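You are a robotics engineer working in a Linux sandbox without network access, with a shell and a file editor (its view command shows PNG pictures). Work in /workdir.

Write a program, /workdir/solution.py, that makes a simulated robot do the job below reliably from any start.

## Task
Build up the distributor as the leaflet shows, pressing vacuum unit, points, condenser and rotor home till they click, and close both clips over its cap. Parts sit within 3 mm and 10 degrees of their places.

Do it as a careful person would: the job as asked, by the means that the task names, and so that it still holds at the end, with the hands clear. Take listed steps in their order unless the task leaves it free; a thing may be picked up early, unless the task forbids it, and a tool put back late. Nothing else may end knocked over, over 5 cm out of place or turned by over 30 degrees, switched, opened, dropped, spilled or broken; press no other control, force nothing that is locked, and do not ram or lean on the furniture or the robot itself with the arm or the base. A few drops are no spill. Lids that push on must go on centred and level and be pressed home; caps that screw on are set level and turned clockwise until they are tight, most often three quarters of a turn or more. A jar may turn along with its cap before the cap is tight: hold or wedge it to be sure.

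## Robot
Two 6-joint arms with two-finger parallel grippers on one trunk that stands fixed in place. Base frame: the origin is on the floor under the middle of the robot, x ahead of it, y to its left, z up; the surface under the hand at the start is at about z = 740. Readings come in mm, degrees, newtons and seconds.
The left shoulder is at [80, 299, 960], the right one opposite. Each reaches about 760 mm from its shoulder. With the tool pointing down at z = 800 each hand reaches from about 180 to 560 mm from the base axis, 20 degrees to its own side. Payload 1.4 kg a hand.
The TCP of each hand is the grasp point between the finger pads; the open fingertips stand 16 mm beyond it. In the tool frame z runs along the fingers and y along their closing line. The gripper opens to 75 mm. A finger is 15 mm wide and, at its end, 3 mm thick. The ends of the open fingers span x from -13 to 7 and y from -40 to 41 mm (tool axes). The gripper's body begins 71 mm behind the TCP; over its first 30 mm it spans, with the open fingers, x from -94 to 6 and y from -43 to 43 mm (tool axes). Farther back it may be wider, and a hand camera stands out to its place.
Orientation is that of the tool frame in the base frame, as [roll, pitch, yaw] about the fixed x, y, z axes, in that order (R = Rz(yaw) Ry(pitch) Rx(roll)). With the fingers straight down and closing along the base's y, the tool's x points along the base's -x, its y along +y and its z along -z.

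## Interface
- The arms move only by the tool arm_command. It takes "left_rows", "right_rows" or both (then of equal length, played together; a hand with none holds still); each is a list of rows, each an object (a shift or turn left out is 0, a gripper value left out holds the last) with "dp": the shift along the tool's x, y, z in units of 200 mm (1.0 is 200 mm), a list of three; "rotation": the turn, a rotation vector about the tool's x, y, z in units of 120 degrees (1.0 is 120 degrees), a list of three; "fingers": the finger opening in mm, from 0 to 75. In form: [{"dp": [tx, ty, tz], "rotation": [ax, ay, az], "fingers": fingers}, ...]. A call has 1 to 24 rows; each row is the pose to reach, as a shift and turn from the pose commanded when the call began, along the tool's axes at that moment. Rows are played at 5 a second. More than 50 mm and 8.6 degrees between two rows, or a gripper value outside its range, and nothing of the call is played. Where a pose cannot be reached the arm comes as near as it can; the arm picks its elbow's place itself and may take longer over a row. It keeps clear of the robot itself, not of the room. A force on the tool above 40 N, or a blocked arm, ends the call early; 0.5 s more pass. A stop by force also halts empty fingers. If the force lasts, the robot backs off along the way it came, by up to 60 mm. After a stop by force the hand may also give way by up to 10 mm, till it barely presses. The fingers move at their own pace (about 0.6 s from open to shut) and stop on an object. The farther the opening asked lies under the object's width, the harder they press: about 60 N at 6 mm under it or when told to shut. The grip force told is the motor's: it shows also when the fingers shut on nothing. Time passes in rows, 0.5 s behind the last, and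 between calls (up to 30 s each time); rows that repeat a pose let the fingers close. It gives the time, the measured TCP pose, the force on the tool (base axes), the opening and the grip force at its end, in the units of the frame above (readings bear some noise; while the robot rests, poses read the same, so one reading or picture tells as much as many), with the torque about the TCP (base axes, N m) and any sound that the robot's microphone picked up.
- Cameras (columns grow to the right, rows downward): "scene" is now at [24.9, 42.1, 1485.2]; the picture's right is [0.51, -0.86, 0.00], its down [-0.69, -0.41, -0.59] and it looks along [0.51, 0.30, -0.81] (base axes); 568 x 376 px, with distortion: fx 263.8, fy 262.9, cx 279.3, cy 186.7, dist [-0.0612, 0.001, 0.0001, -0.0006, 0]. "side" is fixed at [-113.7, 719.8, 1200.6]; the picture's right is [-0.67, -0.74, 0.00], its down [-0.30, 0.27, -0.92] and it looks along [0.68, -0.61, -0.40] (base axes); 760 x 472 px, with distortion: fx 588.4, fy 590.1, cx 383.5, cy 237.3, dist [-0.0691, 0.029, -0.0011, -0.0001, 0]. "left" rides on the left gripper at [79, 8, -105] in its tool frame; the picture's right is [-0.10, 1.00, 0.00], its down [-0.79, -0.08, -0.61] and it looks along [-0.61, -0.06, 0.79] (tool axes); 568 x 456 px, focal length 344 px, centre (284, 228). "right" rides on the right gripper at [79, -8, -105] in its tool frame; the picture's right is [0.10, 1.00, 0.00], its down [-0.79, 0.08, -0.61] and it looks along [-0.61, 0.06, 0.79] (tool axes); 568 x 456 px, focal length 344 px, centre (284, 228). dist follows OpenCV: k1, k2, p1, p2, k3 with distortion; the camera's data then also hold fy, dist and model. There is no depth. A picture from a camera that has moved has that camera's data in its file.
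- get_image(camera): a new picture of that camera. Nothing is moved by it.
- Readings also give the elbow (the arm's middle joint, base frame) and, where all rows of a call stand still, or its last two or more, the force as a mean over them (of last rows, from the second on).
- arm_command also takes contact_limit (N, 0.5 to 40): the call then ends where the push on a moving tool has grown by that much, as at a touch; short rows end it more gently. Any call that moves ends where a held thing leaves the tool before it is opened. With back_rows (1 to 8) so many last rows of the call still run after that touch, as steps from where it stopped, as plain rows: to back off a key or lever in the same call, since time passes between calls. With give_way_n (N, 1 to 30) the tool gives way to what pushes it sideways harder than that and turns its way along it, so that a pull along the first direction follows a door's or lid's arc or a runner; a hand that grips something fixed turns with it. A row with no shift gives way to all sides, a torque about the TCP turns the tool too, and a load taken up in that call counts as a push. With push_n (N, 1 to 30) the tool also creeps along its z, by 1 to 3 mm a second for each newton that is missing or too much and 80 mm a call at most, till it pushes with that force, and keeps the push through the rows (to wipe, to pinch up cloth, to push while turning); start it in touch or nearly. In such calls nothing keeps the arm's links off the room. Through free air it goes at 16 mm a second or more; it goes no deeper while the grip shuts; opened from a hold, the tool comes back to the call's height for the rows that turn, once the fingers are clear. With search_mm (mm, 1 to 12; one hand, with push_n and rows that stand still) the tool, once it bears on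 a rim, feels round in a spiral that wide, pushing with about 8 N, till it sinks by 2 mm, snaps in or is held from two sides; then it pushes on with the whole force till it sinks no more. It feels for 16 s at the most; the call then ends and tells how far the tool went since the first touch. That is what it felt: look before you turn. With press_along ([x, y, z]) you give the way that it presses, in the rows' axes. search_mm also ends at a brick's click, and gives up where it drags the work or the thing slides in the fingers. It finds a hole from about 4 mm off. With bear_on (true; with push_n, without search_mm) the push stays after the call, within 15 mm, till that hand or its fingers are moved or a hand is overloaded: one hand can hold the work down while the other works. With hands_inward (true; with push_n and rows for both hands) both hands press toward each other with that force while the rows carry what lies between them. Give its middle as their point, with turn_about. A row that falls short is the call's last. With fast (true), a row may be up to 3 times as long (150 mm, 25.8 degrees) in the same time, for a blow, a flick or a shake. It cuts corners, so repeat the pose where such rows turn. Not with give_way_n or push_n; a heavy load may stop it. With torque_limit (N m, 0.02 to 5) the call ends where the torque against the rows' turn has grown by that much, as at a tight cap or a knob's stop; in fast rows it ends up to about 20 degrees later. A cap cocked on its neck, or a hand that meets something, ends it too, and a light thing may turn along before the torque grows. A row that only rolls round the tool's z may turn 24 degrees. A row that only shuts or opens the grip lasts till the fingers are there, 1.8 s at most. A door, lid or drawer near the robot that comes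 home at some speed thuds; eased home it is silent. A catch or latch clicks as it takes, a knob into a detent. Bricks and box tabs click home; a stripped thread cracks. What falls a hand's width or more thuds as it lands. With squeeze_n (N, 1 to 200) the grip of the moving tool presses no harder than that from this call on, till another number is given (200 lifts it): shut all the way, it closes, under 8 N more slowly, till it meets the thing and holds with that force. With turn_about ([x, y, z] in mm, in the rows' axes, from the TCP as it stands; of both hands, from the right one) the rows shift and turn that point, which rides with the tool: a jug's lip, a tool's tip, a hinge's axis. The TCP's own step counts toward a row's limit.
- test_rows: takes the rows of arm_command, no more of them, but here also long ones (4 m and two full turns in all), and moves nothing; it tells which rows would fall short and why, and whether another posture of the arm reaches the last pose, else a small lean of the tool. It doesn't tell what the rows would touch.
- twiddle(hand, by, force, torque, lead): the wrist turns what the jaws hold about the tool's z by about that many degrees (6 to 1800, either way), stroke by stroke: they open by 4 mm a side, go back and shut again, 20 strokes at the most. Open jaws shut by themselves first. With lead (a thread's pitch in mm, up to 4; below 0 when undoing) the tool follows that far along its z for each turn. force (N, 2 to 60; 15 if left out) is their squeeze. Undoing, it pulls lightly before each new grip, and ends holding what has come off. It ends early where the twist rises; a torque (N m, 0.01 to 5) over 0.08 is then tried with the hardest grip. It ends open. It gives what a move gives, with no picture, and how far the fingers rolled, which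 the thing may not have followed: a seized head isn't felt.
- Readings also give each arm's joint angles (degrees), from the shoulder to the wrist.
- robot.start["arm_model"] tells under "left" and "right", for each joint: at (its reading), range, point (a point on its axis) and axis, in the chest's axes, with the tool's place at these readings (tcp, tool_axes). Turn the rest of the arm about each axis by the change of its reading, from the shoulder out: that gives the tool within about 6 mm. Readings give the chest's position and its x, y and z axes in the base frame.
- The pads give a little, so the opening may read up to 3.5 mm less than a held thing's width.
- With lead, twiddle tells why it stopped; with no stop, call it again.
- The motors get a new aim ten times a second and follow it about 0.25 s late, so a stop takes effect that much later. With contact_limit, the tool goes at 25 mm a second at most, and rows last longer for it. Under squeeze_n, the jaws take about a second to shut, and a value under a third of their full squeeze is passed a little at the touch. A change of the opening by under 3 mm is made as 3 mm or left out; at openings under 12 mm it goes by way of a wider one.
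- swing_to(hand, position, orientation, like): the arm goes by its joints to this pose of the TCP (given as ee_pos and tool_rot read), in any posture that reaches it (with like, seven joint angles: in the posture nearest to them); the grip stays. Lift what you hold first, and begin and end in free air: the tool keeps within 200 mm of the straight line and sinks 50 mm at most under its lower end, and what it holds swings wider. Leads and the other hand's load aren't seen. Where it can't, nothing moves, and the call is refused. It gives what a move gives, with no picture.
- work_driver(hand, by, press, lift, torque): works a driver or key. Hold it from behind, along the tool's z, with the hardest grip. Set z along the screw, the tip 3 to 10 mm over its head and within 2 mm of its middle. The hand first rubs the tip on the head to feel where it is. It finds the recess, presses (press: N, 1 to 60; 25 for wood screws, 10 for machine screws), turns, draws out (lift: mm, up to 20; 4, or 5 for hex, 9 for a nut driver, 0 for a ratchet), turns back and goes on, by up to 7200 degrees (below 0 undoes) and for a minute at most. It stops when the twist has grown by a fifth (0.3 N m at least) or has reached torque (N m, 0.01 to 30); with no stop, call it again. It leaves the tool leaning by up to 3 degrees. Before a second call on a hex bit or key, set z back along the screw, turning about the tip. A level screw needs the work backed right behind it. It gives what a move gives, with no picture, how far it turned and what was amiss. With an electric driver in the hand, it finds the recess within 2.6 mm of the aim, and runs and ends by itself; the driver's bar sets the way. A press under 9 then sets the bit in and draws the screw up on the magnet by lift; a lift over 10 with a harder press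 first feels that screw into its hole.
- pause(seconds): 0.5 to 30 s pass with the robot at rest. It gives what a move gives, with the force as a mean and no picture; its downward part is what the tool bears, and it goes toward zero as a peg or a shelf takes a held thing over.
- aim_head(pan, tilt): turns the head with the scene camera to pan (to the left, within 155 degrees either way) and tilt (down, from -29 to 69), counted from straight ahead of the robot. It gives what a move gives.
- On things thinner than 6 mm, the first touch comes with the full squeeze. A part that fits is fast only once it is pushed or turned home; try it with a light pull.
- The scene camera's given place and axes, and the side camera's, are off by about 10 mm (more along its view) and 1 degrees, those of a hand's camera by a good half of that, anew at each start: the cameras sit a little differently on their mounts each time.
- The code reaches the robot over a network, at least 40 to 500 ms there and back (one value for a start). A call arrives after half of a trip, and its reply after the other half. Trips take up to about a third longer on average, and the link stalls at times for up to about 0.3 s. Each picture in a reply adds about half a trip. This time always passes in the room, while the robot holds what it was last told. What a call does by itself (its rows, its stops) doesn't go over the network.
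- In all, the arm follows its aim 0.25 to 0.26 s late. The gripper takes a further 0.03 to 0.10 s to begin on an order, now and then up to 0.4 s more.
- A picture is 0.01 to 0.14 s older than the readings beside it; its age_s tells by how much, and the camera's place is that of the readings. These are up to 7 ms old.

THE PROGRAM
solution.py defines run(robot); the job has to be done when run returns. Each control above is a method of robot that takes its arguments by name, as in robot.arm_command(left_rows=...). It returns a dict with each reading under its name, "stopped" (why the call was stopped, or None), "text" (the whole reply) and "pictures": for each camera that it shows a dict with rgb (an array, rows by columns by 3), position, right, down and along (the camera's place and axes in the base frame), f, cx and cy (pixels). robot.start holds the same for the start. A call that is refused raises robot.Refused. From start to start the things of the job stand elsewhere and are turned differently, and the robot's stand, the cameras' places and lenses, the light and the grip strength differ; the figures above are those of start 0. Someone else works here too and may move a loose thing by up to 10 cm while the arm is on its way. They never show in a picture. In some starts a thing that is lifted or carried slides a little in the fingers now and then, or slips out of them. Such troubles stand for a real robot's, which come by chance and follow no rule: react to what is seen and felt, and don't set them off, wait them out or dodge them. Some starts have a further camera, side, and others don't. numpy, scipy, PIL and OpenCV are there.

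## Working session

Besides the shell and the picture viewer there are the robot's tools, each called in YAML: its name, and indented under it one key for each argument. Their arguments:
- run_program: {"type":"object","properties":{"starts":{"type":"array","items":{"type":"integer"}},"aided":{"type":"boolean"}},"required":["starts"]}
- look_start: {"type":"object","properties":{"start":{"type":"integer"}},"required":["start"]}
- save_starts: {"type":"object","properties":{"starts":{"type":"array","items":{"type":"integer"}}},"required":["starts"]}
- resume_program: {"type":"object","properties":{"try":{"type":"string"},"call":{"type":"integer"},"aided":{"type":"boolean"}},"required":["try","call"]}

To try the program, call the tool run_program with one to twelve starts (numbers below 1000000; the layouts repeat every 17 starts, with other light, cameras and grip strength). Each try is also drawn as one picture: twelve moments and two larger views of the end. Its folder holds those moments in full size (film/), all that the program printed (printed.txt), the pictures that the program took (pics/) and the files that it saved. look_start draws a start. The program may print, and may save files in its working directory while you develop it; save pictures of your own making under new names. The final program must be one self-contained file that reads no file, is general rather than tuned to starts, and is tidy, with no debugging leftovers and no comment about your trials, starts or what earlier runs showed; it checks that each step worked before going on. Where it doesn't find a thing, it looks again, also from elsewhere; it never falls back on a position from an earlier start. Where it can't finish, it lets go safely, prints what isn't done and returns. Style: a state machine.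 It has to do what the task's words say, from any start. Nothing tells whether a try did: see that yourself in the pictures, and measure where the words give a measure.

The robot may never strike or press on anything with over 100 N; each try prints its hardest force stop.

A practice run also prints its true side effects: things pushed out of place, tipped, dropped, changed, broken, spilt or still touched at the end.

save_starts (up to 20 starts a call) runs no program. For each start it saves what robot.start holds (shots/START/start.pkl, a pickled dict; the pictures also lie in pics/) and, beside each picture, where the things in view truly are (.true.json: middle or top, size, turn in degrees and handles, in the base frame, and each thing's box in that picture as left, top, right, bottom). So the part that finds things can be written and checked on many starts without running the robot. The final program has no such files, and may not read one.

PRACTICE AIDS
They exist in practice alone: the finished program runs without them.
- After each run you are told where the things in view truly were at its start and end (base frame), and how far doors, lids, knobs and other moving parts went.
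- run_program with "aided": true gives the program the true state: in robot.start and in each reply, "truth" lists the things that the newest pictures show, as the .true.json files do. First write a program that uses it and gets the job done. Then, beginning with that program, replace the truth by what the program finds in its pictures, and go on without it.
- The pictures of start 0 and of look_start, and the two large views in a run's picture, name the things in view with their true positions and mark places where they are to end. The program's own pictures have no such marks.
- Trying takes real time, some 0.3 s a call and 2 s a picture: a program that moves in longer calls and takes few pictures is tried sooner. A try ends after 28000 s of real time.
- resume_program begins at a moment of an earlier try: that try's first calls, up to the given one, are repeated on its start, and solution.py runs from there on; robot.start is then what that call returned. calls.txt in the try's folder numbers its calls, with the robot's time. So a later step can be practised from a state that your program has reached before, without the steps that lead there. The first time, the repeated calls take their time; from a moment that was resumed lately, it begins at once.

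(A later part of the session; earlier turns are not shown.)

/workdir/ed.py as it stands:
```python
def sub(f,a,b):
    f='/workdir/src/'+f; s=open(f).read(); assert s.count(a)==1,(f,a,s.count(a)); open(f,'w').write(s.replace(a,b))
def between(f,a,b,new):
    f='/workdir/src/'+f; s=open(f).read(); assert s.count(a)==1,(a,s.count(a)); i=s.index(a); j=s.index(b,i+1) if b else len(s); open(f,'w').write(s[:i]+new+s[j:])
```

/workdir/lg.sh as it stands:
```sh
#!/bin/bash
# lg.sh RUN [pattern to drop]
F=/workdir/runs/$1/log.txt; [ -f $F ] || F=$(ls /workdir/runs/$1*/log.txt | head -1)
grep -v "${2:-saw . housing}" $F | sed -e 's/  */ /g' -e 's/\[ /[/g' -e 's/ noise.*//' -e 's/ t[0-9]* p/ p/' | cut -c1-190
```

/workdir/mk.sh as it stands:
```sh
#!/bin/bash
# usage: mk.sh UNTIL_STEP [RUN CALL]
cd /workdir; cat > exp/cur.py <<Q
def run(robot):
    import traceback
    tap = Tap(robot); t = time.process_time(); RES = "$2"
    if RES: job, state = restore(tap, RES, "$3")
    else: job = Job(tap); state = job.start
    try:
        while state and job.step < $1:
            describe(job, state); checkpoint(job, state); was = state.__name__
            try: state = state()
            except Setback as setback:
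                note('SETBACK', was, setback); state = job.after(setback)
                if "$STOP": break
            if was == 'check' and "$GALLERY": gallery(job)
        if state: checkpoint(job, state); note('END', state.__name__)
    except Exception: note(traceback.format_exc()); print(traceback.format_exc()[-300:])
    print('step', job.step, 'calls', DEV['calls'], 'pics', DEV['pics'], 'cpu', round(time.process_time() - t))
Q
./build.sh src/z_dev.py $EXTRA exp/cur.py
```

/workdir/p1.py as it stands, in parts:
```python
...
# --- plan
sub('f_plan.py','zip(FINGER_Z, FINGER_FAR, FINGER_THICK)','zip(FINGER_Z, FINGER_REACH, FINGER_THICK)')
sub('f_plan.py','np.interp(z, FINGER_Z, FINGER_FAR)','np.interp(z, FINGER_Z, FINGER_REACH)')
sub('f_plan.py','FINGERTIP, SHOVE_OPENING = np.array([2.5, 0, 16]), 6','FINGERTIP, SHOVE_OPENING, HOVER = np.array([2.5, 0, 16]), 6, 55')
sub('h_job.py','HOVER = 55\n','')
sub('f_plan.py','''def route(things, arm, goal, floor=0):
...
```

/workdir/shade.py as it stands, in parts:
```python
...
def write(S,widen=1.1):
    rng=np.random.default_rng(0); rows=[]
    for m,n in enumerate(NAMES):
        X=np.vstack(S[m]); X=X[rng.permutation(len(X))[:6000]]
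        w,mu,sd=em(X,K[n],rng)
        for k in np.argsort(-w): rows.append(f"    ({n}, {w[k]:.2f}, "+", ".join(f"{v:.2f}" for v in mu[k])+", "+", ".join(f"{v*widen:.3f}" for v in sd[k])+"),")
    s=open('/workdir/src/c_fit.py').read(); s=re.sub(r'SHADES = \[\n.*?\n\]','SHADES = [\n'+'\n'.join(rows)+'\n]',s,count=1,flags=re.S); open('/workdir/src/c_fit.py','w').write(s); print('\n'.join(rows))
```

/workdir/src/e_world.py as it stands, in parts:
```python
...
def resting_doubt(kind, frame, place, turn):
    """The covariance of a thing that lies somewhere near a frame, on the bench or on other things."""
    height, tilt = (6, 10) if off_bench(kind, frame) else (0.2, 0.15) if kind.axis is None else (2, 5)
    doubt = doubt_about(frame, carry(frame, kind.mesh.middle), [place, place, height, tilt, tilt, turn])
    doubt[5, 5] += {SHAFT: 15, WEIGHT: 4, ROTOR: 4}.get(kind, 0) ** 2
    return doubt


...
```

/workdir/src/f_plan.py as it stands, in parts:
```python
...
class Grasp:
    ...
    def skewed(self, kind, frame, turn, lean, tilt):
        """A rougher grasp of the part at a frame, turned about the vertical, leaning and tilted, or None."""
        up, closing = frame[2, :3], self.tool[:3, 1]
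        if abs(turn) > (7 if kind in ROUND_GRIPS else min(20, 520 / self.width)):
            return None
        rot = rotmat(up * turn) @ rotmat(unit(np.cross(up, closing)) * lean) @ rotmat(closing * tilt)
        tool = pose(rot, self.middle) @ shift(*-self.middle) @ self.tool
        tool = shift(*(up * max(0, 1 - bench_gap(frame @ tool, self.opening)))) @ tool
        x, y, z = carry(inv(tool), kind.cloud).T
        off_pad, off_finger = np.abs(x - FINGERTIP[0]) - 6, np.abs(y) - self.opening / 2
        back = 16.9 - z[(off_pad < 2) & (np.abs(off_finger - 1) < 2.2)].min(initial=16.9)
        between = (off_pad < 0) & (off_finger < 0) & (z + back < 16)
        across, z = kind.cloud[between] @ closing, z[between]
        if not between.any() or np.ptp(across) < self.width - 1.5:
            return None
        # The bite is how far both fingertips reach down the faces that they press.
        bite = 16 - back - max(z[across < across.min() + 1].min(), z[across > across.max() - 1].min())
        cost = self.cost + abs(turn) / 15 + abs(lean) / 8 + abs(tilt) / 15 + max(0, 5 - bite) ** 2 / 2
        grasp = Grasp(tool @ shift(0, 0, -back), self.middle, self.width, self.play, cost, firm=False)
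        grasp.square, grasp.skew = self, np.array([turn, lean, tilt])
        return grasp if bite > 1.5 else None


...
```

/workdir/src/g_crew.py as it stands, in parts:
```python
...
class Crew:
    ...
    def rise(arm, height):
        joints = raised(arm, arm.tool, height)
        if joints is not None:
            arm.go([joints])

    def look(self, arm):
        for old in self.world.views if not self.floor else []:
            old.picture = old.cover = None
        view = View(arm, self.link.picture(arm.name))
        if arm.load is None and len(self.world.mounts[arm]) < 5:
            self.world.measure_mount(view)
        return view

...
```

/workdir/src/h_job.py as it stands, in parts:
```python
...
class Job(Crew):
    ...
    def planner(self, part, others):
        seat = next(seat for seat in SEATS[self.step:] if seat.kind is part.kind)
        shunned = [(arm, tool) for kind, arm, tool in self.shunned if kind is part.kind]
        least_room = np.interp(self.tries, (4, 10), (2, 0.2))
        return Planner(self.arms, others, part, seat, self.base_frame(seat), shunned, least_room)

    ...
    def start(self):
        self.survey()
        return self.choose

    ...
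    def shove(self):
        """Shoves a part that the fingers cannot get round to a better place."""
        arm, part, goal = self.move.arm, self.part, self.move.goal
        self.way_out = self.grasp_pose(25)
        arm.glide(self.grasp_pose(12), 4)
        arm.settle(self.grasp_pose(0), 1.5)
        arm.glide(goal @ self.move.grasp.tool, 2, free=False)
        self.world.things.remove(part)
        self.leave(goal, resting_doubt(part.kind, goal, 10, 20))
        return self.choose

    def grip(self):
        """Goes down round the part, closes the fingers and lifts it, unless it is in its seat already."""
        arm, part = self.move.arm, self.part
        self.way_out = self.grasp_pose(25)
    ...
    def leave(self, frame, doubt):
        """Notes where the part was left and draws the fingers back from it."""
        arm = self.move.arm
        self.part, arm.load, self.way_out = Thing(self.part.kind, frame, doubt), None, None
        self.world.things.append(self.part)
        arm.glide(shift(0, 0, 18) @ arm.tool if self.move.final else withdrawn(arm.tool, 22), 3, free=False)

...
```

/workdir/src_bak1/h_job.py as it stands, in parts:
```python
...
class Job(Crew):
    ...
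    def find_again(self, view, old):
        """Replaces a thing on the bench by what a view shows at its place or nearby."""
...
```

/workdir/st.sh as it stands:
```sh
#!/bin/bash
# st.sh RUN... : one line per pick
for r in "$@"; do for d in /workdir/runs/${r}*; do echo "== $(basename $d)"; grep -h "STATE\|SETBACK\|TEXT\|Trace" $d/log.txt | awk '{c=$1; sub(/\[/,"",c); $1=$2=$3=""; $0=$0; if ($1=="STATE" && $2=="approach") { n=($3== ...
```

View /workdir/chk_a.png

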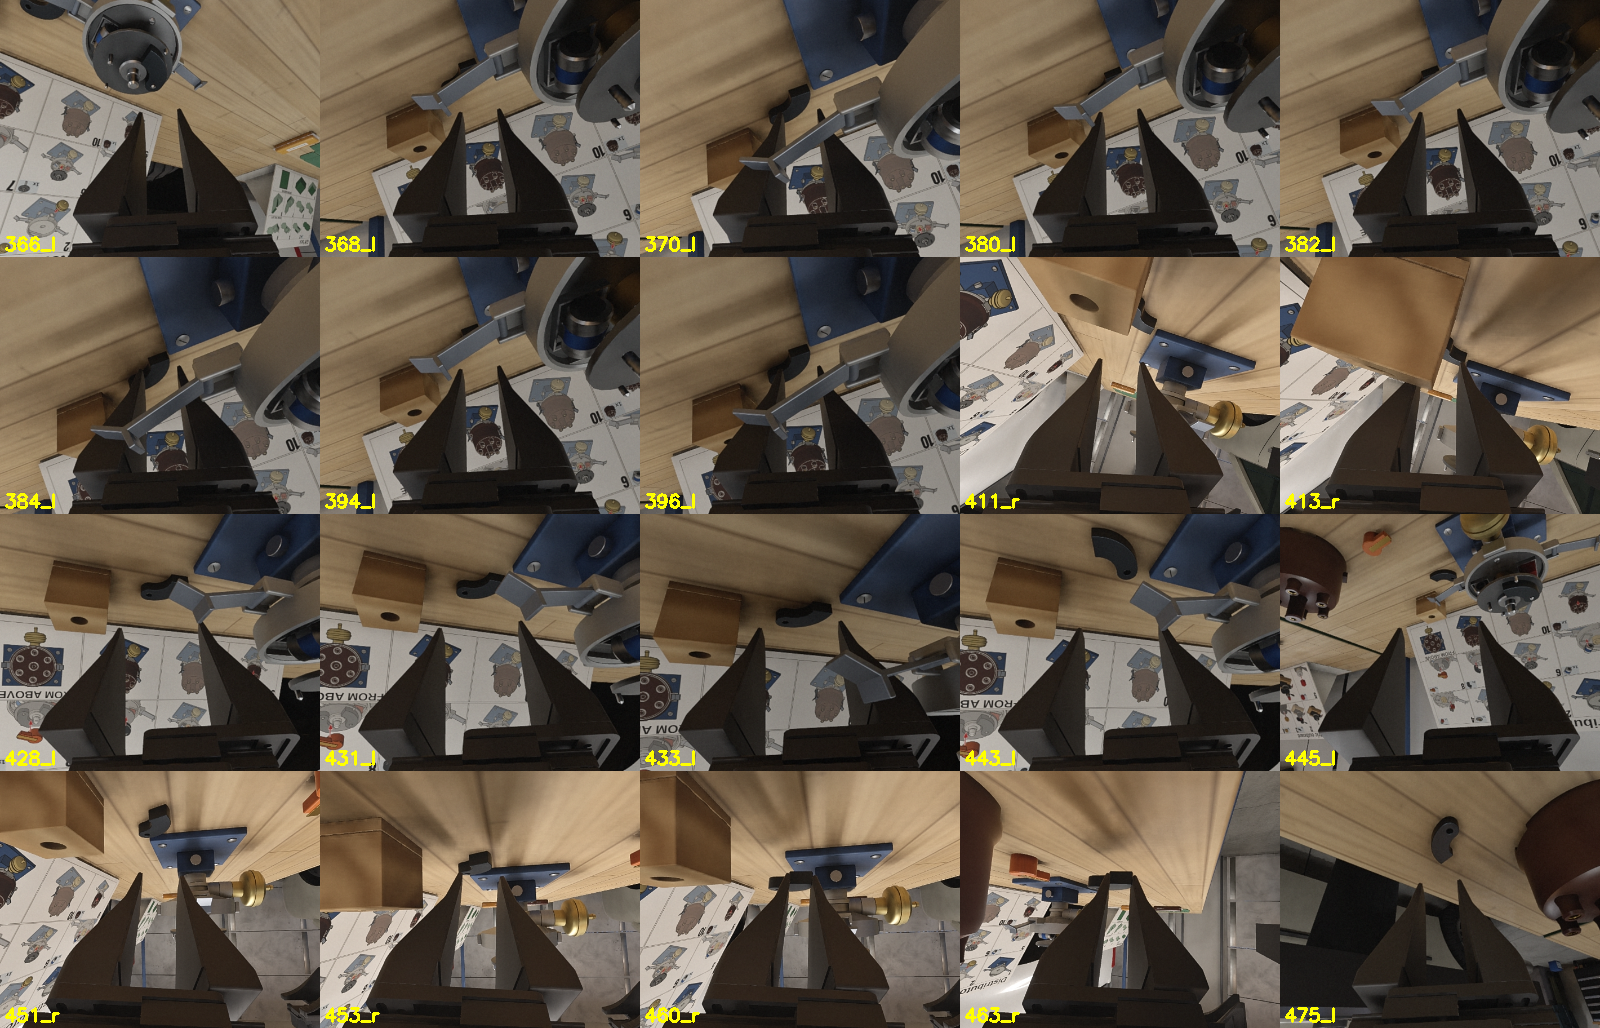

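```bash
cd /workdir && python3 - <<'P'
from ed import sub
sub('f_plan.py','return grasp if bite > 1.5 else None','return grasp if bite > 0.5 else None')
sub('h_job.py','np.interp(self.tries, (4, 10), (2, 0.2))','np.interp(self.tries, (4, 10, 16), (2, 0.2, -0.9))')
s=open('mk.sh').read()
s=s.replace("    if RES: job, state","    RES = RES if robot.start['t'] > 5 else ''\n    if RES: job, state").replace("while state and job.step < $1:","while state and job.step < (1 if RES and '$SHORT' else $1):")
open('mk.sh','w').write(s)
P
SHORT=1 ./mk.sh 11 074_start243 54 && tail -18 solution.py
```

```text
def run(robot):
    import traceback
    tap = Tap(robot); t = time.process_time(); RES = "074_start243"
    RES = RES if robot.start['t'] > 5 else ''
    if RES: job, state = restore(tap, RES, "54")
    else: job = Job(tap); state = job.start
    try:
        while state and job.step < (1 if RES and '1' else 11):
            describe(job, state); checkpoint(job, state); was = state.__name__
            try: state = state()
            except Setback as setback:
                note('SETBACK', was, setback); state = job.after(setback)
                if "": break
            if was == 'check' and "": gallery(job)
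        if state: checkpoint(job, state); note('END', state.__name__)
    except Exception: note(traceback.format_exc()); print(traceback.format_exc()[-300:])
    print('step', job.step, 'calls', DEV['calls'], 'pics', DEV['pics'], 'cpu', round(time.process_time() - t))
```

resume_program:
  try: "074_start243"
  call: 54

```text
start 243: the program ran to its end; ended at 289 s after 43 calls; force stops 0; side effects: none; picture: runs/075_start243/film.png
truly, at the start (base frame, mm): breaker plate middle [452.0, 23.0, 749.0], turned 99.0 degrees; distributor shaft middle [502.0, 331.0, 762.0], turned 47.0 degrees; advance weight middle [311.0, 51.0, 744.0], turned -68.0 degrees; advance weight middle [465.0, -100.0, 744.0], turned -167.0 degrees; distributor cap middle [611.0, -120.0, 790.0], turned 76.0 degrees; vacuum unit middle [349.0, 314.0, 763.0], turned -86.0 degrees; breaker points middle [419.0, 244.0, 747.0], turned 126.0 degrees; condenser middle [407.0, 453.0, 748.0], turned 147.0 degrees; rotor middle [619.0, 120.0, 749.0], turned -78.0 degrees; left spring clip middle [513.0, 256.0, 812.0], turned to 75.0 degrees (shut 0.0, open 75.0); right spring clip middle [513.0, 94.0, 812.0], turned to 75.0 degrees (shut 0.0, open 75.0)
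truly, at the end (base frame, mm): breaker plate middle [452.0, 23.0, 749.0], turned 99.0 degrees; distributor shaft middle [502.0, 331.0, 762.0], turned 47.0 degrees; advance weight middle [311.0, 51.0, 744.0], turned -68.0 degrees; advance weight middle [465.0, -100.0, 744.0], turned -167.0 degrees; distributor cap middle [611.0, -120.0, 790.0], turned 76.0 degrees; vacuum unit middle [451.0, 175.0, 794.0], turned -90.0 degrees; breaker points middle [419.0, 244.0, 747.0], turned 126.0 degrees; condenser middle [407.0, 453.0, 748.0], turned 147.0 degrees; rotor middle [632.0, 137.0, 749.0], turned -73.0 degrees; left spring clip middle [513.0, 256.0, 812.0], turned to 75.0 degrees (shut 0.0, open 75.0); right spring clip middle [513.0, 94.0, 812.0], turned to 75.0 degrees (shut 0.0, open 75.0); brass thrust washer middle [398.0, -435.0, 744.0], turned -90.0 degrees; zinc anode middle [398.0, -510.0, 747.0], turned -90.0 degrees; distributor leaflet middle [777.0, 175.0, 873.0], turned -90.0 degrees; new propeller middle [523.0, -500.0, 757.0], turned -90.0 degrees
truly, parts that move: left spring clip turns from 0 (shut) to 75 (open) degrees: 75 at the start, 75 to 75 on the way, 75 at the end; right spring clip turns from 0 (shut) to 75 (open) degrees: 75 at the start, 75 to 75 on the way, 75 at the end
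step 1 calls 97 pics 23 cpu 70
```

```bash
cd /workdir; ./st.sh 075 | cut -c1-260; ./lg.sh 075 | grep -E "STATE approach|saw . rotor|SETBACK" | head -30
```

```text
== 075_start243

54 rotor l 32/32:shove 
65 vacuum l 19/18:insert press * 
[54 p16] STATE approach rotor left tilt 32/32 w6 cost 4.7 final False firm True shoved True from [647.33 122.31 748.96] to [645.42 168.36 740.01]
[58 p17] saw l rotor 0.59 0.71 1.00 at [647.15 122.06 748.94] miss [0.01 0. -0.2 0.01 -0.09 0. ]
[65 p17] STATE approach vacuum unit left tilt 19/18 w45.6 cost 2.8 final True firm True shoved False from [361.01 315.9 763.07] to [497.23 177.3 794.08]
```

```bash
cd /workdir && python3 - <<'P'
from ed import sub
sub('h_job.py','''        self.leave(goal, resting_doubt(part.kind, goal, 10, 20))
        return self.choose
''','''        self.leave(goal, resting_doubt(part.kind, goal, 10, 20))
        self.rise(arm, 30)
        if not self.world.find_again(self.look(arm), self.part):
            self.world.things.append(self.part)
        return self.choose
''')
sub('h_job.py','"""Shoves a part that the fingers cannot get round to a better place."""','"""Shoves a part that the fingers cannot get round to a better place, and looks how far it went."""')
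P
./mk.sh 11
```

```text
(no output)
```

run_program:
  starts: [255,272,260,277,264,281,256,258,262,265,267,259]

```text
start 255: the program ran to its end; ended at 1150 s after 465 calls; force stops 0; side effects: none; picture: runs/076_start255/film.png
truly, at the start (base frame, mm): breaker plate middle [429.0, 418.0, 749.0], turned 0.0 degrees; distributor shaft middle [379.0, 137.0, 762.0], turned 63.0 degrees; advance weight middle [577.0, 300.0, 744.0], turned -10.0 degrees; advance weight middle [571.0, 90.0, 744.0], turned -10.0 degrees; distributor cap middle [418.0, -71.0, 790.0], turned -145.0 degrees; vacuum unit middle [373.0, 313.0, 763.0], turned -110.0 degrees; breaker points middle [519.0, 464.0, 747.0], turned 4.0 degrees; condenser middle [306.0, 320.0, 748.0], turned 35.0 degrees; rotor middle [441.0, 41.0, 749.0], turned 94.0 degrees; brass thrust washer middle [398.0, -435.0, 744.0], turned -90.0 degrees; zinc anode middle [398.0, -510.0, 747.0], turned -90.0 degrees; new propeller middle [523.0, -500.0, 757.0], turned -90.0 degrees; left spring clip middle [513.0, 256.0, 812.0], turned to 75.0 degrees (shut 0.0, open 75.0); right spring clip middle [513.0, 94.0, 812.0], turned to 75.0 degrees (shut 0.0, open 75.0)
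truly, at the end (base frame, mm): breaker plate middle [509.0, 175.0, 823.0], turned -89.0 degrees; distributor shaft middle [513.0, 175.0, 821.0], turned 92.0 degrees; advance weight middle [501.0, 189.0, 850.0], turned 87.0 degrees; advance weight middle [525.0, 162.0, 850.0], turned -90.0 degrees; distributor cap middle [514.0, 175.0, 868.0], turned -90.0 degrees; vacuum unit middle [451.0, 175.0, 794.0], turned -90.0 degrees; breaker points middle [513.0, 201.0, 826.0], turned -90.0 degrees; condenser middle [513.0, 149.0, 826.0], turned 90.0 degrees; rotor middle [513.0, 166.0, 867.0], turned -89.0 degrees; brass thrust washer middle [398.0, -435.0, 744.0], turned -90.0 degrees; zinc anode middle [398.0, -510.0, 747.0], turned -90.0 degrees; left spring clip middle [513.0, 231.0, 832.0], turned to -0.0 degrees (shut 0.0, open 75.0); new propeller middle [523.0, -500.0, 757.0], turned -90.0 degrees
truly, parts that move: left spring clip turns from 0 (shut) to 75 (open) degrees: 75 at the start, -0 to 75 on the way, -0 at the end; right spring clip turns from 0 (shut) to 75 (open) degrees: 75 at the start, -0 to 75 on the way, 0 at the end; green gift box inner wall turns from 90 (shut) to 0 (open) degrees: -0 at the start, -0 to -0 on the way, -0 at the end
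The distributor is built up and both clips are closed.
step 10 calls 465 pics 97 cpu 222

start 272: the program ran to its end; ended at 1323 s after 509 calls; force stops 0; side effects: none; picture: runs/076_start272/film.png
truly, at the start (base frame, mm): breaker plate middle [429.0, 418.0, 749.0], turned 0.0 degrees; distributor shaft middle [379.0, 137.0, 762.0], turned 63.0 degrees; advance weight middle [577.0, 300.0, 744.0], turned -10.0 degrees; advance weight middle [571.0, 90.0, 744.0], turned -10.0 degrees; distributor cap middle [418.0, -71.0, 790.0], turned -145.0 degrees; vacuum unit middle [373.0, 313.0, 763.0], turned -110.0 degrees; breaker points middle [519.0, 464.0, 747.0], turned 4.0 degrees; condenser middle [306.0, 320.0, 748.0], turned 35.0 degrees; rotor middle [441.0, 41.0, 749.0], turned 94.0 degrees; right spring clip middle [513.0, 94.0, 812.0], turned to 75.0 degrees (shut 0.0, open 75.0); left spring clip middle [513.0, 256.0, 812.0], turned to 75.0 degrees (shut 0.0, open 75.0)
truly, at the end (base frame, mm): breaker plate middle [509.0, 175.0, 823.0], turned -89.0 degrees; distributor shaft middle [513.0, 175.0, 821.0], turned 93.0 degrees; advance weight middle [525.0, 161.0, 850.0], turned -89.0 degrees; distributor cap middle [513.0, 175.0, 868.0], turned -90.0 degrees; vacuum unit middle [451.0, 175.0, 794.0], turned -90.0 degrees; breaker points middle [512.0, 201.0, 826.0], turned -89.0 degrees; condenser middle [513.0, 149.0, 826.0], turned 91.0 degrees; rotor middle [513.0, 166.0, 867.0], turned -88.0 degrees; brass thrust washer middle [398.0, -435.0, 744.0], turned -90.0 degrees; zinc anode middle [398.0, -510.0, 747.0], turned -90.0 degrees; left spring clip middle [513.0, 231.0, 832.0], turned to -0.0 degrees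 (shut 0.0, open 75.0); new propeller middle [523.0, -500.0, 757.0], turned -90.0 degrees
truly, parts that move: right spring clip turns from 0 (shut) to 75 (open) degrees: 75 at the start, -0 to 75 on the way, 0 at the end; left spring clip turns from 0 (shut) to 75 (open) degrees: 75 at the start, -0 to 75 on the way, -0 at the end; green gift box inner wall turns from 90 (shut) to 0 (open) degrees: -0 at the start, -0 to -0 on the way, -0 at the end; green gift box wall top turns from 90 (shut) to 0 (open) degrees: -0 at the start, -0 to -0 on the way, -0 at the end; green gift box left front ear turns from 90 (shut) to 0 (open) degrees: -0 at the start, -0 to -0 on the way, -0 at the end; green gift box right front ear turns from 90 (shut) to 0 (open) degrees: -0 at the start, -0 to -0 on the way, -0 at the end
Setback: the fingers did not close on the weight as they should
Setback: the weight is no longer where it was
Setback: the fingers do not get round the weight
The distributor is built up and both clips are closed.
step 10 calls 509 pics 104 cpu 267

start 260: the program ran to its end; ended at 1396 s after 632 calls; force stops 0; side effects: none; picture: runs/076_start260/film.png
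truly, at the start (base frame, mm): breaker plate middle [452.0, 23.0, 749.0], turned 99.0 degrees; distributor shaft middle [502.0, 331.0, 762.0], turned 47.0 degrees; advance weight middle [311.0, 51.0, 744.0], turned -68.0 degrees; advance weight middle [465.0, -100.0, 744.0], turned -167.0 degrees; distributor cap middle [611.0, -120.0, 790.0], turned 76.0 degrees; vacuum unit middle [349.0, 314.0, 763.0], turned -86.0 degrees; breaker points middle [419.0, 244.0, 747.0], turned 126.0 degrees; condenser middle [407.0, 453.0, 748.0], turned 147.0 degrees; rotor middle [619.0, 120.0, 749.0], turned -78.0 degrees; right spring clip middle [513.0, 94.0, 812.0], turned to 75.0 degrees (shut 0.0, open 75.0); brass thrust washer middle [398.0, -435.0, 744.0], turned -90.0 degrees; zinc anode middle [398.0, -510.0, 747.0], turned -90.0 degrees; left spring clip middle [513.0, 256.0, 812.0], turned to 75.0 degrees (shut 0.0, open 75.0); new propeller middle [523.0, -500.0, 757.0], turned -90.0 degrees
truly, at the end (base frame, mm): breaker plate middle [509.0, 175.0, 823.0], turned -89.0 degrees; distributor shaft middle [513.0, 175.0, 821.0], turned -86.0 degrees; advance weight middle [502.0, 187.0, 851.0], turned 95.0 degrees; advance weight middle [525.0, 161.0, 850.0], turned -91.0 degrees; distributor cap middle [513.0, 175.0, 868.0], turned 91.0 degrees; vacuum unit middle [451.0, 175.0, 794.0], turned -90.0 degrees; breaker points middle [513.0, 201.0, 826.0], turned -90.0 degrees; condenser middle [513.0, 149.0, 826.0], turned -90.0 degrees; rotor middle [513.0, 166.0, 867.0], turned -90.0 degrees; brass thrust washer middle [398.0, -435.0, 744.0], turned -90.0 degrees; zinc anode middle [398.0, -510.0, 747.0], turned -90.0 degrees; new propeller middle [523.0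, -500.0, 757.0], turned -90.0 degrees; left spring clip middle [513.0, 231.0, 832.0], turned to -0.0 degrees (shut 0.0, open 75.0)
truly, parts that move: right spring clip turns from 0 (shut) to 75 (open) degrees: 75 at the start, -0 to 75 on the way, 0 at the end; left spring clip turns from 0 (shut) to 75 (open) degrees: 75 at the start, -0 to 75 on the way, -0 at the end
The distributor is built up and both clips are closed.
step 10 calls 632 pics 127 cpu 121

start 277: the program ran to its end; ended at 1263 s after 554 calls; force stops 0; side effects: none; picture: runs/076_start277/film.png
truly, at the start (base frame, mm): breaker plate middle [452.0, 23.0, 749.0], turned 99.0 degrees; distributor shaft middle [502.0, 331.0, 762.0], turned 47.0 degrees; advance weight middle [311.0, 51.0, 744.0], turned -68.0 degrees; advance weight middle [465.0, -100.0, 744.0], turned -167.0 degrees; distributor cap middle [611.0, -119.0, 790.0], turned 76.0 degrees; vacuum unit middle [349.0, 314.0, 763.0], turned -86.0 degrees; breaker points middle [419.0, 244.0, 747.0], turned 126.0 degrees; condenser middle [406.0, 453.0, 748.0], turned 147.0 degrees; rotor middle [619.0, 120.0, 749.0], turned -78.0 degrees; right spring clip middle [513.0, 94.0, 812.0], turned to 75.0 degrees (shut 0.0, open 75.0); left spring clip middle [513.0, 257.0, 812.0], turned to 75.0 degrees (shut 0.0, open 75.0)
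truly, at the end (base frame, mm): breaker plate middle [509.0, 175.0, 823.0], turned -89.0 degrees; distributor shaft middle [513.0, 175.0, 821.0], turned 94.0 degrees; advance weight middle [501.0, 188.0, 851.0], turned 91.0 degrees; advance weight middle [525.0, 162.0, 850.0], turned -87.0 degrees; distributor cap middle [513.0, 175.0, 868.0], turned 90.0 degrees; vacuum unit middle [451.0, 175.0, 794.0], turned -90.0 degrees; breaker points middle [513.0, 201.0, 826.0], turned -90.0 degrees; condenser middle [513.0, 149.0, 826.0], turned -90.0 degrees; rotor middle [513.0, 166.0, 867.0], turned -88.0 degrees; brass thrust washer middle [398.0, -435.0, 744.0], turned -90.0 degrees; zinc anode middle [398.0, -510.0, 747.0], turned -90.0 degrees; new propeller middle [523.0, -500.0, 757.0], turned -90.0 degrees; left spring clip middle [513.0, 232.0, 832.0], turned to -0.0 degrees (shut 0.0, open 75.0); jerky middle [408.0, 730.0, 750.0], turned 0.0 degrees
truly, parts that move: right spring clip turns from 0 (shut) to 75 (open) degrees: 75 at the start, -0 to 75 on the way, 0 at the end; left spring clip turns from 0 (shut) to 75 (open) degrees: 75 at the start, -0 to 75 on the way, -0 at the end; green gift box inner wall turns from 90 (shut) to 0 (open) degrees: -0 at the start, -0 to -0 on the way, -0 at the end
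Setback: the points does not sit right
The distributor is built up and both clips are closed.
step 10 calls 554 pics 116 cpu 125

start 264: the program ran to its end; ended at 1320 s after 588 calls; force stops 0; side effects: none; picture: runs/076_start264/film.png
truly, at the start (base frame, mm): breaker plate middle [618.0, 75.0, 749.0], turned -171.0 degrees; distributor shaft middle [496.0, 262.0, 787.0], turned 164.0 degrees; advance weight middle [290.0, 121.0, 744.0], turned -87.0 degrees; advance weight middle [338.0, -113.0, 744.0], turned -5.0 degrees; distributor cap middle [377.0, 27.0, 790.0], turned -80.0 degrees; vacuum unit middle [326.0, 190.0, 763.0], turned -101.0 degrees; breaker points middle [644.0, 190.0, 747.0], turned 119.0 degrees; condenser middle [412.0, 211.0, 748.0], turned 140.0 degrees; rotor middle [511.0, -217.0, 749.0], turned -53.0 degrees; left spring clip middle [513.0, 207.0, 812.0], turned to 75.0 degrees (shut 0.0, open 75.0); right spring clip middle [513.0, 44.0, 812.0], turned to 75.0 degrees (shut 0.0, open 75.0)
truly, at the end (base frame, mm): breaker plate middle [509.0, 125.0, 823.0], turned -90.0 degrees; distributor shaft middle [513.0, 126.0, 821.0], turned -86.0 degrees; advance weight middle [525.0, 113.0, 850.0], turned -88.0 degrees; advance weight middle [501.0, 138.0, 851.0], turned 92.0 degrees; distributor cap middle [513.0, 125.0, 868.0], turned -90.0 degrees; vacuum unit middle [451.0, 125.0, 794.0], turned -90.0 degrees; breaker points middle [513.0, 151.0, 826.0], turned -90.0 degrees; condenser middle [513.0, 99.0, 826.0], turned 90.0 degrees; rotor middle [513.0, 117.0, 867.0], turned -89.0 degrees; brass thrust washer middle [398.0, -485.0, 744.0], turned -90.0 degrees; zinc anode middle [398.0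, -560.0, 747.0], turned -90.0 degrees; jerky middle [408.0, 680.0, 750.0], turned 0.0 degrees; new propeller middle [523.0, -550.0, 757.0], turned -90.0 degrees; left spring clip middle [513.0, 182.0, 832.0], turned to 0.0 degrees (shut 0.0, open 75.0)
truly, parts that move: left spring clip turns from 0 (shut) to 75 (open) degrees: 75 at the start, -0 to 75 on the way, 0 at the end; right spring clip turns from 0 (shut) to 75 (open) degrees: 75 at the start, -0 to 75 on the way, 0 at the end; green gift box inner wall turns from 90 (shut) to 0 (open) degrees: -0 at the start, -0 to -0 on the way, -0 at the end
Setback: the weight is not between the fingers
Setback: the weight is no longer where it was
Setback: the weight is no longer where it was
The distributor is built up and both clips are closed.
step 10 calls 588 pics 123 cpu 154

start 281: the program ran to its end; ended at 719 s after 293 calls; force stops 0; side effects: none; picture: runs/076_start281/film.png
truly, at the start (base frame, mm): breaker plate middle [618.0, 75.0, 749.0], turned -171.0 degrees; distributor shaft middle [496.0, 262.0, 787.0], turned 164.0 degrees; advance weight middle [290.0, 121.0, 744.0], turned -88.0 degrees; advance weight middle [338.0, -113.0, 744.0], turned -5.0 degrees; distributor cap middle [377.0, 27.0, 790.0], turned -80.0 degrees; vacuum unit middle [326.0, 190.0, 763.0], turned -101.0 degrees; breaker points middle [644.0, 190.0, 747.0], turned 119.0 degrees; condenser middle [412.0, 210.0, 748.0], turned 140.0 degrees; rotor middle [511.0, -217.0, 749.0], turned -53.0 degrees; left spring clip middle [513.0, 206.0, 812.0], turned to 75.0 degrees (shut 0.0, open 75.0); right spring clip middle [513.0, 44.0, 812.0], turned to 75.0 degrees (shut 0.0, open 75.0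)
truly, at the end (base frame, mm): breaker plate middle [634.0, 67.0, 749.0], turned -160.0 degrees; distributor shaft middle [496.0, 262.0, 787.0], turned 164.0 degrees; advance weight middle [290.0, 121.0, 744.0], turned -88.0 degrees; advance weight middle [338.0, -113.0, 744.0], turned -5.0 degrees; distributor cap middle [377.0, 27.0, 790.0], turned -80.0 degrees; vacuum unit middle [451.0, 125.0, 794.0], turned -90.0 degrees; breaker points middle [644.0, 190.0, 747.0], turned 119.0 degrees; condenser middle [412.0, 210.0, 748.0], turned 140.0 degrees; rotor middle [511.0, -217.0, 749.0], turned -53.0 degrees; brass thrust washer middle [398.0, -485.0, 744.0], turned -90.0 degrees; zinc anode middle [398.0, -560.0, 747.0], turned -90.0 degrees; new propeller middle [523.0, -550.0, 757.0], turned -90.0 degrees; left spring clip middle [513.0, 206.0, 812.0], turned to 75.0 degrees (shut 0.0, open 75.0)
truly, parts that move: left spring clip turns from 0 (shut) to 75 (open) degrees: 75 at the start, 75 to 75 on the way, 75 at the end; right spring clip turns from 0 (shut) to 75 (open) degrees: 75 at the start, 75 to 75 on the way, 75 at the end; green gift box inner wall turns from 90 (shut) to 0 (open) degrees: -0 at the start, -0 to -0 on the way, -0 at the end; green gift box wall top turns from 90 (shut) to 0 (open) degrees: -0 at the start, -0 to -0 on the way, -0 at the end
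Setback: the left hand is held up
Setback: the plate is not between the fingers
Setback: the plate is not between the fingers
Setback: the plate is not between the fingers
Setback: the plate is not between the fingers
Setback: the plate is not between the fingers
Setback: the plate is not between the fingers
Setback: the plate is not between the fingers
Setback: the plate is not between the fingers
Setback: the plate is not between the fingers
Setback: the plate is not between the fingers
Setback: the left arm was stopped: stopped in row 3 (left hand): the held thing left the tool; the commanded pose is now the measured one
Setback: the plate is not between the fingers
Setback: the plate is no longer where it was
Setback: the plate is not between the fingers
Setback: the plate is not between the fingers
Not done: plate, points, condenser, shaft, weight, weight, rotor, cap, clip, clip
step 1 calls 293 pics 70 cpu 131

start 256: the program ran to its end; ended at 1210 s after 515 calls; force stops 0; side effects: none; picture: runs/076_start256/film.png
truly, at the start (base frame, mm): breaker plate middle [619.0, 206.0, 749.0], turned -92.0 degrees; distributor shaft middle [433.0, 30.0, 762.0], turned -88.0 degrees; advance weight middle [599.0, 395.0, 744.0], turned -115.0 degrees; advance weight middle [544.0, 66.0, 744.0], turned 132.0 degrees; distributor cap middle [444.0, -189.0, 790.0], turned -174.0 degrees; vacuum unit middle [321.0, 315.0, 763.0], turned -98.0 degrees; breaker points middle [427.0, 166.0, 747.0], turned -8.0 degrees; condenser middle [465.0, 346.0, 748.0], turned -9.0 degrees; rotor middle [371.0, 137.0, 749.0], turned -162.0 degrees; left spring clip middle [513.0, 256.0, 812.0], turned to 75.0 degrees (shut 0.0, open 75.0); right spring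 clip middle [513.0, 94.0, 812.0], turned to 75.0 degrees (shut 0.0, open 75.0)
truly, at the end (base frame, mm): breaker plate middle [509.0, 175.0, 823.0], turned -90.0 degrees; distributor shaft middle [513.0, 175.0, 821.0], turned 90.0 degrees; advance weight middle [502.0, 188.0, 851.0], turned 90.0 degrees; advance weight middle [524.0, 161.0, 850.0], turned -92.0 degrees; distributor cap middle [513.0, 175.0, 868.0], turned -90.0 degrees; vacuum unit middle [451.0, 175.0, 794.0], turned -90.0 degrees; breaker points middle [513.0, 201.0, 826.0], turned -90.0 degrees; condenser middle [513.0, 149.0, 826.0], turned 90.0 degrees; rotor middle [513.0, 166.0, 867.0], turned -91.0 degrees; brass thrust washer middle [398.0, -435.0, 744.0], turned -90.0 degrees; zinc anode middle [398.0, -510.0, 747.0], turned -90.0 degrees; left spring clip middle [513.0, 231.0, 832.0], turned to -0.0 degrees (shut 0.0, open 75.0); new propeller middle [523.0, -500.0, 757.0], turned -90.0 degrees
truly, parts that move: left spring clip turns from 0 (shut) to 75 (open) degrees: 75 at the start, -0 to 75 on the way, -0 at the end; right spring clip turns from 0 (shut) to 75 (open) degrees: 75 at the start, -0 to 75 on the way, -0 at the end
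The distributor is built up and both clips are closed.
step 10 calls 515 pics 106 cpu 184

start 258: the program ran to its end; ended at 1319 s after 526 calls; force stops 0; side effects: none; picture: runs/076_start258/film.png
truly, at the start (base frame, mm): breaker plate middle [328.0, -244.0, 749.0], turned 73.0 degrees; distributor shaft middle [381.0, -463.0, 762.0], turned -88.0 degrees; advance weight middle [552.0, -394.0, 744.0], turned -153.0 degrees; advance weight middle [418.0, -291.0, 744.0], turned 76.0 degrees; distributor cap middle [221.0, -477.0, 790.0], turned -105.0 degrees; vacuum unit middle [496.0, -79.0, 763.0], turned -117.0 degrees; breaker points middle [724.0, -183.0, 747.0], turned -75.0 degrees; condenser middle [694.0, -261.0, 748.0], turned -20.0 degrees; rotor middle [276.0, -608.0, 749.0], turned -27.0 degrees; right spring clip middle [429.0, -367.0, 812.0], turned to 75.0 degrees (shut 0.0, open 75.0); left spring clip middle [544.0, -252.0, 812.0], turned to 75.0 degrees (shut 0.0, open 75.0); distributor leaflet middle [641.0, -517.0, 873.0], turned -135.0 degrees
truly, at the end (base frame, mm): breaker plate middle [484.0, -307.0, 823.0], turned -134.0 degrees; distributor shaft middle [487.0, -310.0, 821.0], turned 46.0 degrees; advance weight middle [488.0, -293.0, 851.0], turned 47.0 degrees; advance weight middle [485.0, -328.0, 850.0], turned -135.0 degrees; distributor cap middle [487.0, -310.0, 868.0], turned -135.0 degrees; vacuum unit middle [443.0, -266.0, 794.0], turned -135.0 degrees; breaker points middle [504.0, -291.0, 826.0], turned -134.0 degrees; condenser middle [468.0, -328.0, 826.0], turned -134.0 degrees; rotor middle [480.0, -316.0, 867.0], turned -135.0 degrees; right spring clip middle [447.0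, -350.0, 832.0], turned to 0.0 degrees (shut 0.0, open 75.0); left spring clip middle [526.0, -270.0, 832.0], turned to 0.0 degrees (shut 0.0, open 75.0); brass thrust washer middle [-26.0, -660.0, 744.0], turned -135.0 degrees
truly, parts that move: right spring clip turns from 0 (shut) to 75 (open) degrees: 75 at the start, -0 to 75 on the way, 0 at the end; left spring clip turns from 0 (shut) to 75 (open) degrees: 75 at the start, -0 to 75 on the way, 0 at the end; green gift box inner wall turns from 90 (shut) to 0 (open) degrees: -0 at the start, -0 to -0 on the way, -0 at the end
Setback: the right arm was stopped: stopped in row 5 (right hand): the held thing left the tool; the commanded pose is now the measured one
The distributor is built up and both clips are closed.
step 10 calls 526 pics 112 cpu 298

start 262: the program ran to its end; ended at 1479 s after 561 calls; force stops 0; side effects: none; picture: runs/076_start262/film.png
truly, at the start (base frame, mm): breaker plate middle [379.0, 176.0, 749.0], turned 141.0 degrees; distributor shaft middle [494.0, 19.0, 762.0], turned -162.0 degrees; advance weight middle [317.0, 79.0, 744.0], turned -57.0 degrees; advance weight middle [411.0, -110.0, 744.0], turned 47.0 degrees; distributor cap middle [662.0, -164.0, 790.0], turned -38.0 degrees; vacuum unit middle [399.0, 305.0, 763.0], turned -65.0 degrees; breaker points middle [509.0, 493.0, 747.0], turned -167.0 degrees; condenser middle [595.0, 303.0, 748.0], turned -122.0 degrees; rotor middle [610.0, 96.0, 749.0], turned 40.0 degrees; brass thrust washer middle [398.0, -435.0, 744.0], turned -90.0 degrees; left spring clip middle [513.0, 256.0, 812.0], turned to 75.0 degrees (shut 0.0, open 75.0); zinc anode middle [398.0, -510.0, 747.0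], turned -90.0 degrees; right spring clip middle [513.0, 94.0, 812.0], turned to 75.0 degrees (shut 0.0, open 75.0); new propeller middle [523.0, -500.0, 757.0], turned -90.0 degrees
truly, at the end (base frame, mm): breaker plate middle [509.0, 175.0, 823.0], turned -90.0 degrees; distributor shaft middle [513.0, 175.0, 821.0], turned 94.0 degrees; advance weight middle [501.0, 188.0, 851.0], turned 94.0 degrees; advance weight middle [525.0, 163.0, 850.0], turned -86.0 degrees; distributor cap middle [513.0, 175.0, 868.0], turned -90.0 degrees; vacuum unit middle [451.0, 175.0, 794.0], turned -90.0 degrees; breaker points middle [513.0, 201.0, 826.0], turned -90.0 degrees; condenser middle [513.0, 149.0, 826.0], turned 90.0 degrees; rotor middle [513.0, 166.0, 867.0], turned -87.0 degrees; brass thrust washer middle [398.0, -435.0, 744.0], turned -90.0 degrees; zinc anode middle [398.0, -510.0, 747.0], turned -90.0 degrees; left spring clip middle [513.0, 231.0, 832.0], turned to -0.0 degrees (shut 0.0, open 75.0); new propeller middle [523.0, -500.0, 757.0], turned -90.0 degrees
truly, parts that move: left spring clip turns from 0 (shut) to 75 (open) degrees: 75 at the start, -0 to 75 on the way, -0 at the end; right spring clip turns from 0 (shut) to 75 (open) degrees: 75 at the start, -0 to 75 on the way, 0 at the end
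Setback: the right arm was stopped: stopped in row 6 (right hand): the held thing left the tool; the commanded pose is now the measured one
The distributor is built up and both clips are closed.
step 10 calls 561 pics 116 cpu 126

start 265: the program ran to its end; ended at 1218 s after 499 calls; force stops 0; side effects: none; picture: runs/076_start265/film.png
truly, at the start (base frame, mm): breaker plate middle [559.0, 441.0, 749.0], turned 165.0 degrees; distributor shaft middle [457.0, -134.0, 762.0], turned 163.0 degrees; advance weight middle [518.0, 189.0, 744.0], turned 113.0 degrees; advance weight middle [414.0, 84.0, 744.0], turned 101.0 degrees; distributor cap middle [602.0, -258.0, 790.0], turned 15.0 degrees; vacuum unit middle [341.0, 195.0, 763.0], turned -92.0 degrees; breaker points middle [574.0, 324.0, 747.0], turned -82.0 degrees; condenser middle [526.0, 255.0, 748.0], turned 32.0 degrees; rotor middle [341.0, 129.0, 749.0], turned 150.0 degrees; right spring clip middle [513.0, -6.0, 812.0], turned to 75.0 degrees (shut 0.0, open 75.0); left spring clip middle [513.0, 156.0, 812.0], turned to 75.0 degrees (shut 0.0, open 75.0); jerky middle [408.0, 630.0, 750.0], turned 0.0 degrees
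truly, at the end (base frame, mm): breaker plate middle [509.0, 75.0, 823.0], turned -89.0 degrees; distributor shaft middle [513.0, 75.0, 821.0], turned 88.0 degrees; advance weight middle [502.0, 89.0, 850.0], turned 84.0 degrees; advance weight middle [523.0, 61.0, 850.0], turned -92.0 degrees; distributor cap middle [513.0, 74.0, 868.0], turned -90.0 degrees; vacuum unit middle [451.0, 75.0, 794.0], turned -90.0 degrees; breaker points middle [513.0, 101.0, 826.0], turned -90.0 degrees; condenser middle [513.0, 49.0, 826.0], turned -90.0 degrees; rotor middle [513.0, 66.0, 867.0], turned -91.0 degrees; brass thrust washer middle [398.0, -535.0, 744.0], turned -90.0 degrees; zinc anode middle [398.0, -610.0, 747.0], turned -90.0 degrees; jerky middle [408.0, 630.0, 750.0], turned 0.0 degrees; new propeller middle [523.0, -600.0, 757.0], turned -90.0 degrees; left spring clip middle [513.0, 131.0, 832.0], turned to 0.0 degrees (shut 0.0, open 75.0)
truly, parts that move: right spring clip turns from 0 (shut) to 75 (open) degrees: 75 at the start, -0 to 75 on the way, -0 at the end; left spring clip turns from 0 (shut) to 75 (open) degrees: 75 at the start, 0 to 75 on the way, 0 at the end; green gift box inner wall turns from 90 (shut) to 0 (open) degrees: -0 at the start, -0 to -0 on the way, -0 at the end; green gift box wall top turns from 90 (shut) to 0 (open) degrees: -0 at the start, -0 to -0 on the way, -0 at the end
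The distributor is built up and both clips are closed.
step 10 calls 499 pics 101 cpu 125

start 267: the program ran to its end; ended at 1292 s after 545 calls; force stops 0; side effects: none; picture: runs/076_start267/film.png
truly, at the start (base frame, mm): breaker plate middle [269.0, 271.0, 749.0], turned -72.0 degrees; distributor shaft middle [279.0, 2.0, 762.0], turned 102.0 degrees; advance weight middle [287.0, -241.0, 744.0], turned 92.0 degrees; advance weight middle [305.0, -155.0, 744.0], turned 91.0 degrees; distributor cap middle [474.0, -292.0, 790.0], turned 168.0 degrees; vacuum unit middle [304.0, 149.0, 763.0], turned -118.0 degrees; breaker points middle [545.0, -34.0, 747.0], turned -167.0 degrees; condenser middle [554.0, 244.0, 748.0], turned 167.0 degrees; rotor middle [499.0, -50.0, 749.0], turned 125.0 degrees; right spring clip middle [413.0, -106.0, 812.0], turned to 75.0 degrees (shut 0.0, open 75.0); left spring clip middle [413.0, 56.0, 812.0], turned to 75.0 degrees (shut 0.0, open 75.0); distributor leaflet middle [672.0, -15.0, 873.0], turned -90.0 degrees
truly, at the end (base frame, mm): breaker plate middle [409.0, -25.0, 823.0], turned -88.0 degrees; distributor shaft middle [413.0, -25.0, 821.0], turned 93.0 degrees; advance weight middle [425.0, -38.0, 850.0], turned -87.0 degrees; advance weight middle [402.0, -13.0, 851.0], turned 96.0 degrees; distributor cap middle [413.0, -24.0, 868.0], turned -90.0 degrees; vacuum unit middle [351.0, -25.0, 794.0], turned -90.0 degrees; breaker points middle [412.0, 1.0, 826.0], turned -89.0 degrees; condenser middle [414.0, -51.0, 826.0], turned 91.0 degrees; rotor middle [413.0, -34.0, 867.0], turned -90.0 degrees; jerky middle [308.0, 530.0, 750.0], turned 0.0 degrees; brass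 thrust washer middle [298.0, -635.0, 744.0], turned -90.0 degrees; smoked cheese middle [463.0, 530.0, 751.0], turned 0.0 degrees; green gift box inner wall middle [373.0, 644.0, 741.0], turned to -0.0 degrees (shut 90.0, open 0.0); green gift box left front ear middle [260.0, 704.0, 741.0], turned to -0.0 degrees (shut 90.0, open 0.0); green gift box wall top middle [373.0, 673.0, 741.0], turned to -0.0 degrees (shut 90.0, open 0.0); zinc anode middle [298.0, -710.0, 747.0], turned -90.0 degrees
truly, parts that move: right spring clip turns from 0 (shut) to 75 (open) degrees: 75 at the start, -0 to 75 on the way, -0 at the end; left spring clip turns from 0 (shut) to 75 (open) degrees: 75 at the start, -0 to 75 on the way, 0 at the end; green gift box inner wall turns from 90 (shut) to 0 (open) degrees: -0 at the start, -0 to -0 on the way, -0 at the end; green gift box wall top turns from 90 (shut) to 0 (open) degrees: -0 at the start, -0 to -0 on the way, -0 at the end; green gift box left front ear turns from 90 (shut) to 0 (open) degrees: -0 at the start, -0 to -0 on the way, -0 at the end; green gift box front wall turns from 90 (shut) to 0 (open) degrees: -0 at the start, -0 to -0 on the way, -0 at the end
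The distributor is built up and both clips are closed.
step 10 calls 545 pics 112 cpu 118

start 259: the program ran to its end; ended at 1334 s after 566 calls; force stops 0; side effects: none; picture: runs/076_start259/film.png
truly, at the start (base frame, mm): breaker plate middle [256.0, 61.0, 749.0], turned 56.0 degrees; distributor shaft middle [355.0, -79.0, 762.0], turned 32.0 degrees; advance weight middle [384.0, -300.0, 744.0], turned 70.0 degrees; advance weight middle [406.0, -226.0, 744.0], turned -147.0 degrees; distributor cap middle [649.0, -316.0, 790.0], turned 119.0 degrees; vacuum unit middle [395.0, 190.0, 763.0], turned -72.0 degrees; breaker points middle [419.0, 285.0, 747.0], turned 0.0 degrees; condenser middle [521.0, 125.0, 748.0], turned 48.0 degrees; rotor middle [343.0, 54.0, 749.0], turned -88.0 degrees; right spring clip middle [463.0, -56.0, 812.0], turned to 75.0 degrees (shut 0.0, open 75.0); left spring clip middle [463.0, 107.0, 812.0], turned to 75.0 degrees (shut 0.0, open 75.0); distributor leaflet middle [682.0, 48.0, 873.0], turned -85.0 degrees
truly, at the end (base frame, mm): breaker plate middle [459.0, 25.0, 823.0], turned -89.0 degrees; distributor shaft middle [463.0, 25.0, 821.0], turned -92.0 degrees; advance weight middle [453.0, 38.0, 851.0], turned 88.0 degrees; advance weight middle [474.0, 11.0, 850.0], turned -92.0 degrees; distributor cap middle [463.0, 26.0, 868.0], turned 90.0 degrees; vacuum unit middle [401.0, 25.0, 794.0], turned -90.0 degrees; breaker points middle [463.0, 51.0, 826.0], turned -89.0 degrees; condenser middle [464.0, -1.0, 826.0], turned -89.0 degrees; rotor middle [463.0, 16.0, 867.0], turned -90.0 degrees; jerky middle [358.0, 580.0, 750.0], turned 0.0 degrees; brass thrust washer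 middle [348.0, -585.0, 744.0], turned -90.0 degrees; zinc anode middle [348.0, -660.0, 747.0], turned -90.0 degrees; smoked cheese middle [513.0, 580.0, 751.0], turned 0.0 degrees; green gift box left front ear middle [310.0, 754.0, 741.0], turned to -0.0 degrees (shut 90.0, open 0.0); green gift box inner wall middle [423.0, 694.0, 741.0], turned to -0.0 degrees (shut 90.0, open 0.0); new propeller middle [473.0, -650.0, 757.0], turned -90.0 degrees
truly, parts that move: right spring clip turns from 0 (shut) to 75 (open) degrees: 75 at the start, -0 to 75 on the way, 0 at the end; left spring clip turns from 0 (shut) to 75 (open) degrees: 75 at the start, -0 to 75 on the way, 0 at the end; green gift box inner wall turns from 90 (shut) to 0 (open) degrees: -0 at the start, -0 to -0 on the way, -0 at the end; green gift box left front ear turns from 90 (shut) to 0 (open) degrees: -0 at the start, -0 to -0 on the way, -0 at the end; green gift box wall top turns from 90 (shut) to 0 (open) degrees: -0 at the start, -0 to -0 on the way, -0 at the end
Setback: the right arm was stopped: stopped in row 5 (right hand): the held thing left the tool; the commanded pose is now the measured one
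Setback: the left arm was stopped: stopped in row 7 (left hand): the held thing left the tool; the commanded pose is now the measured one
The distributor is built up and both clips are closed.
step 10 calls 566 pics 111 cpu 115
```

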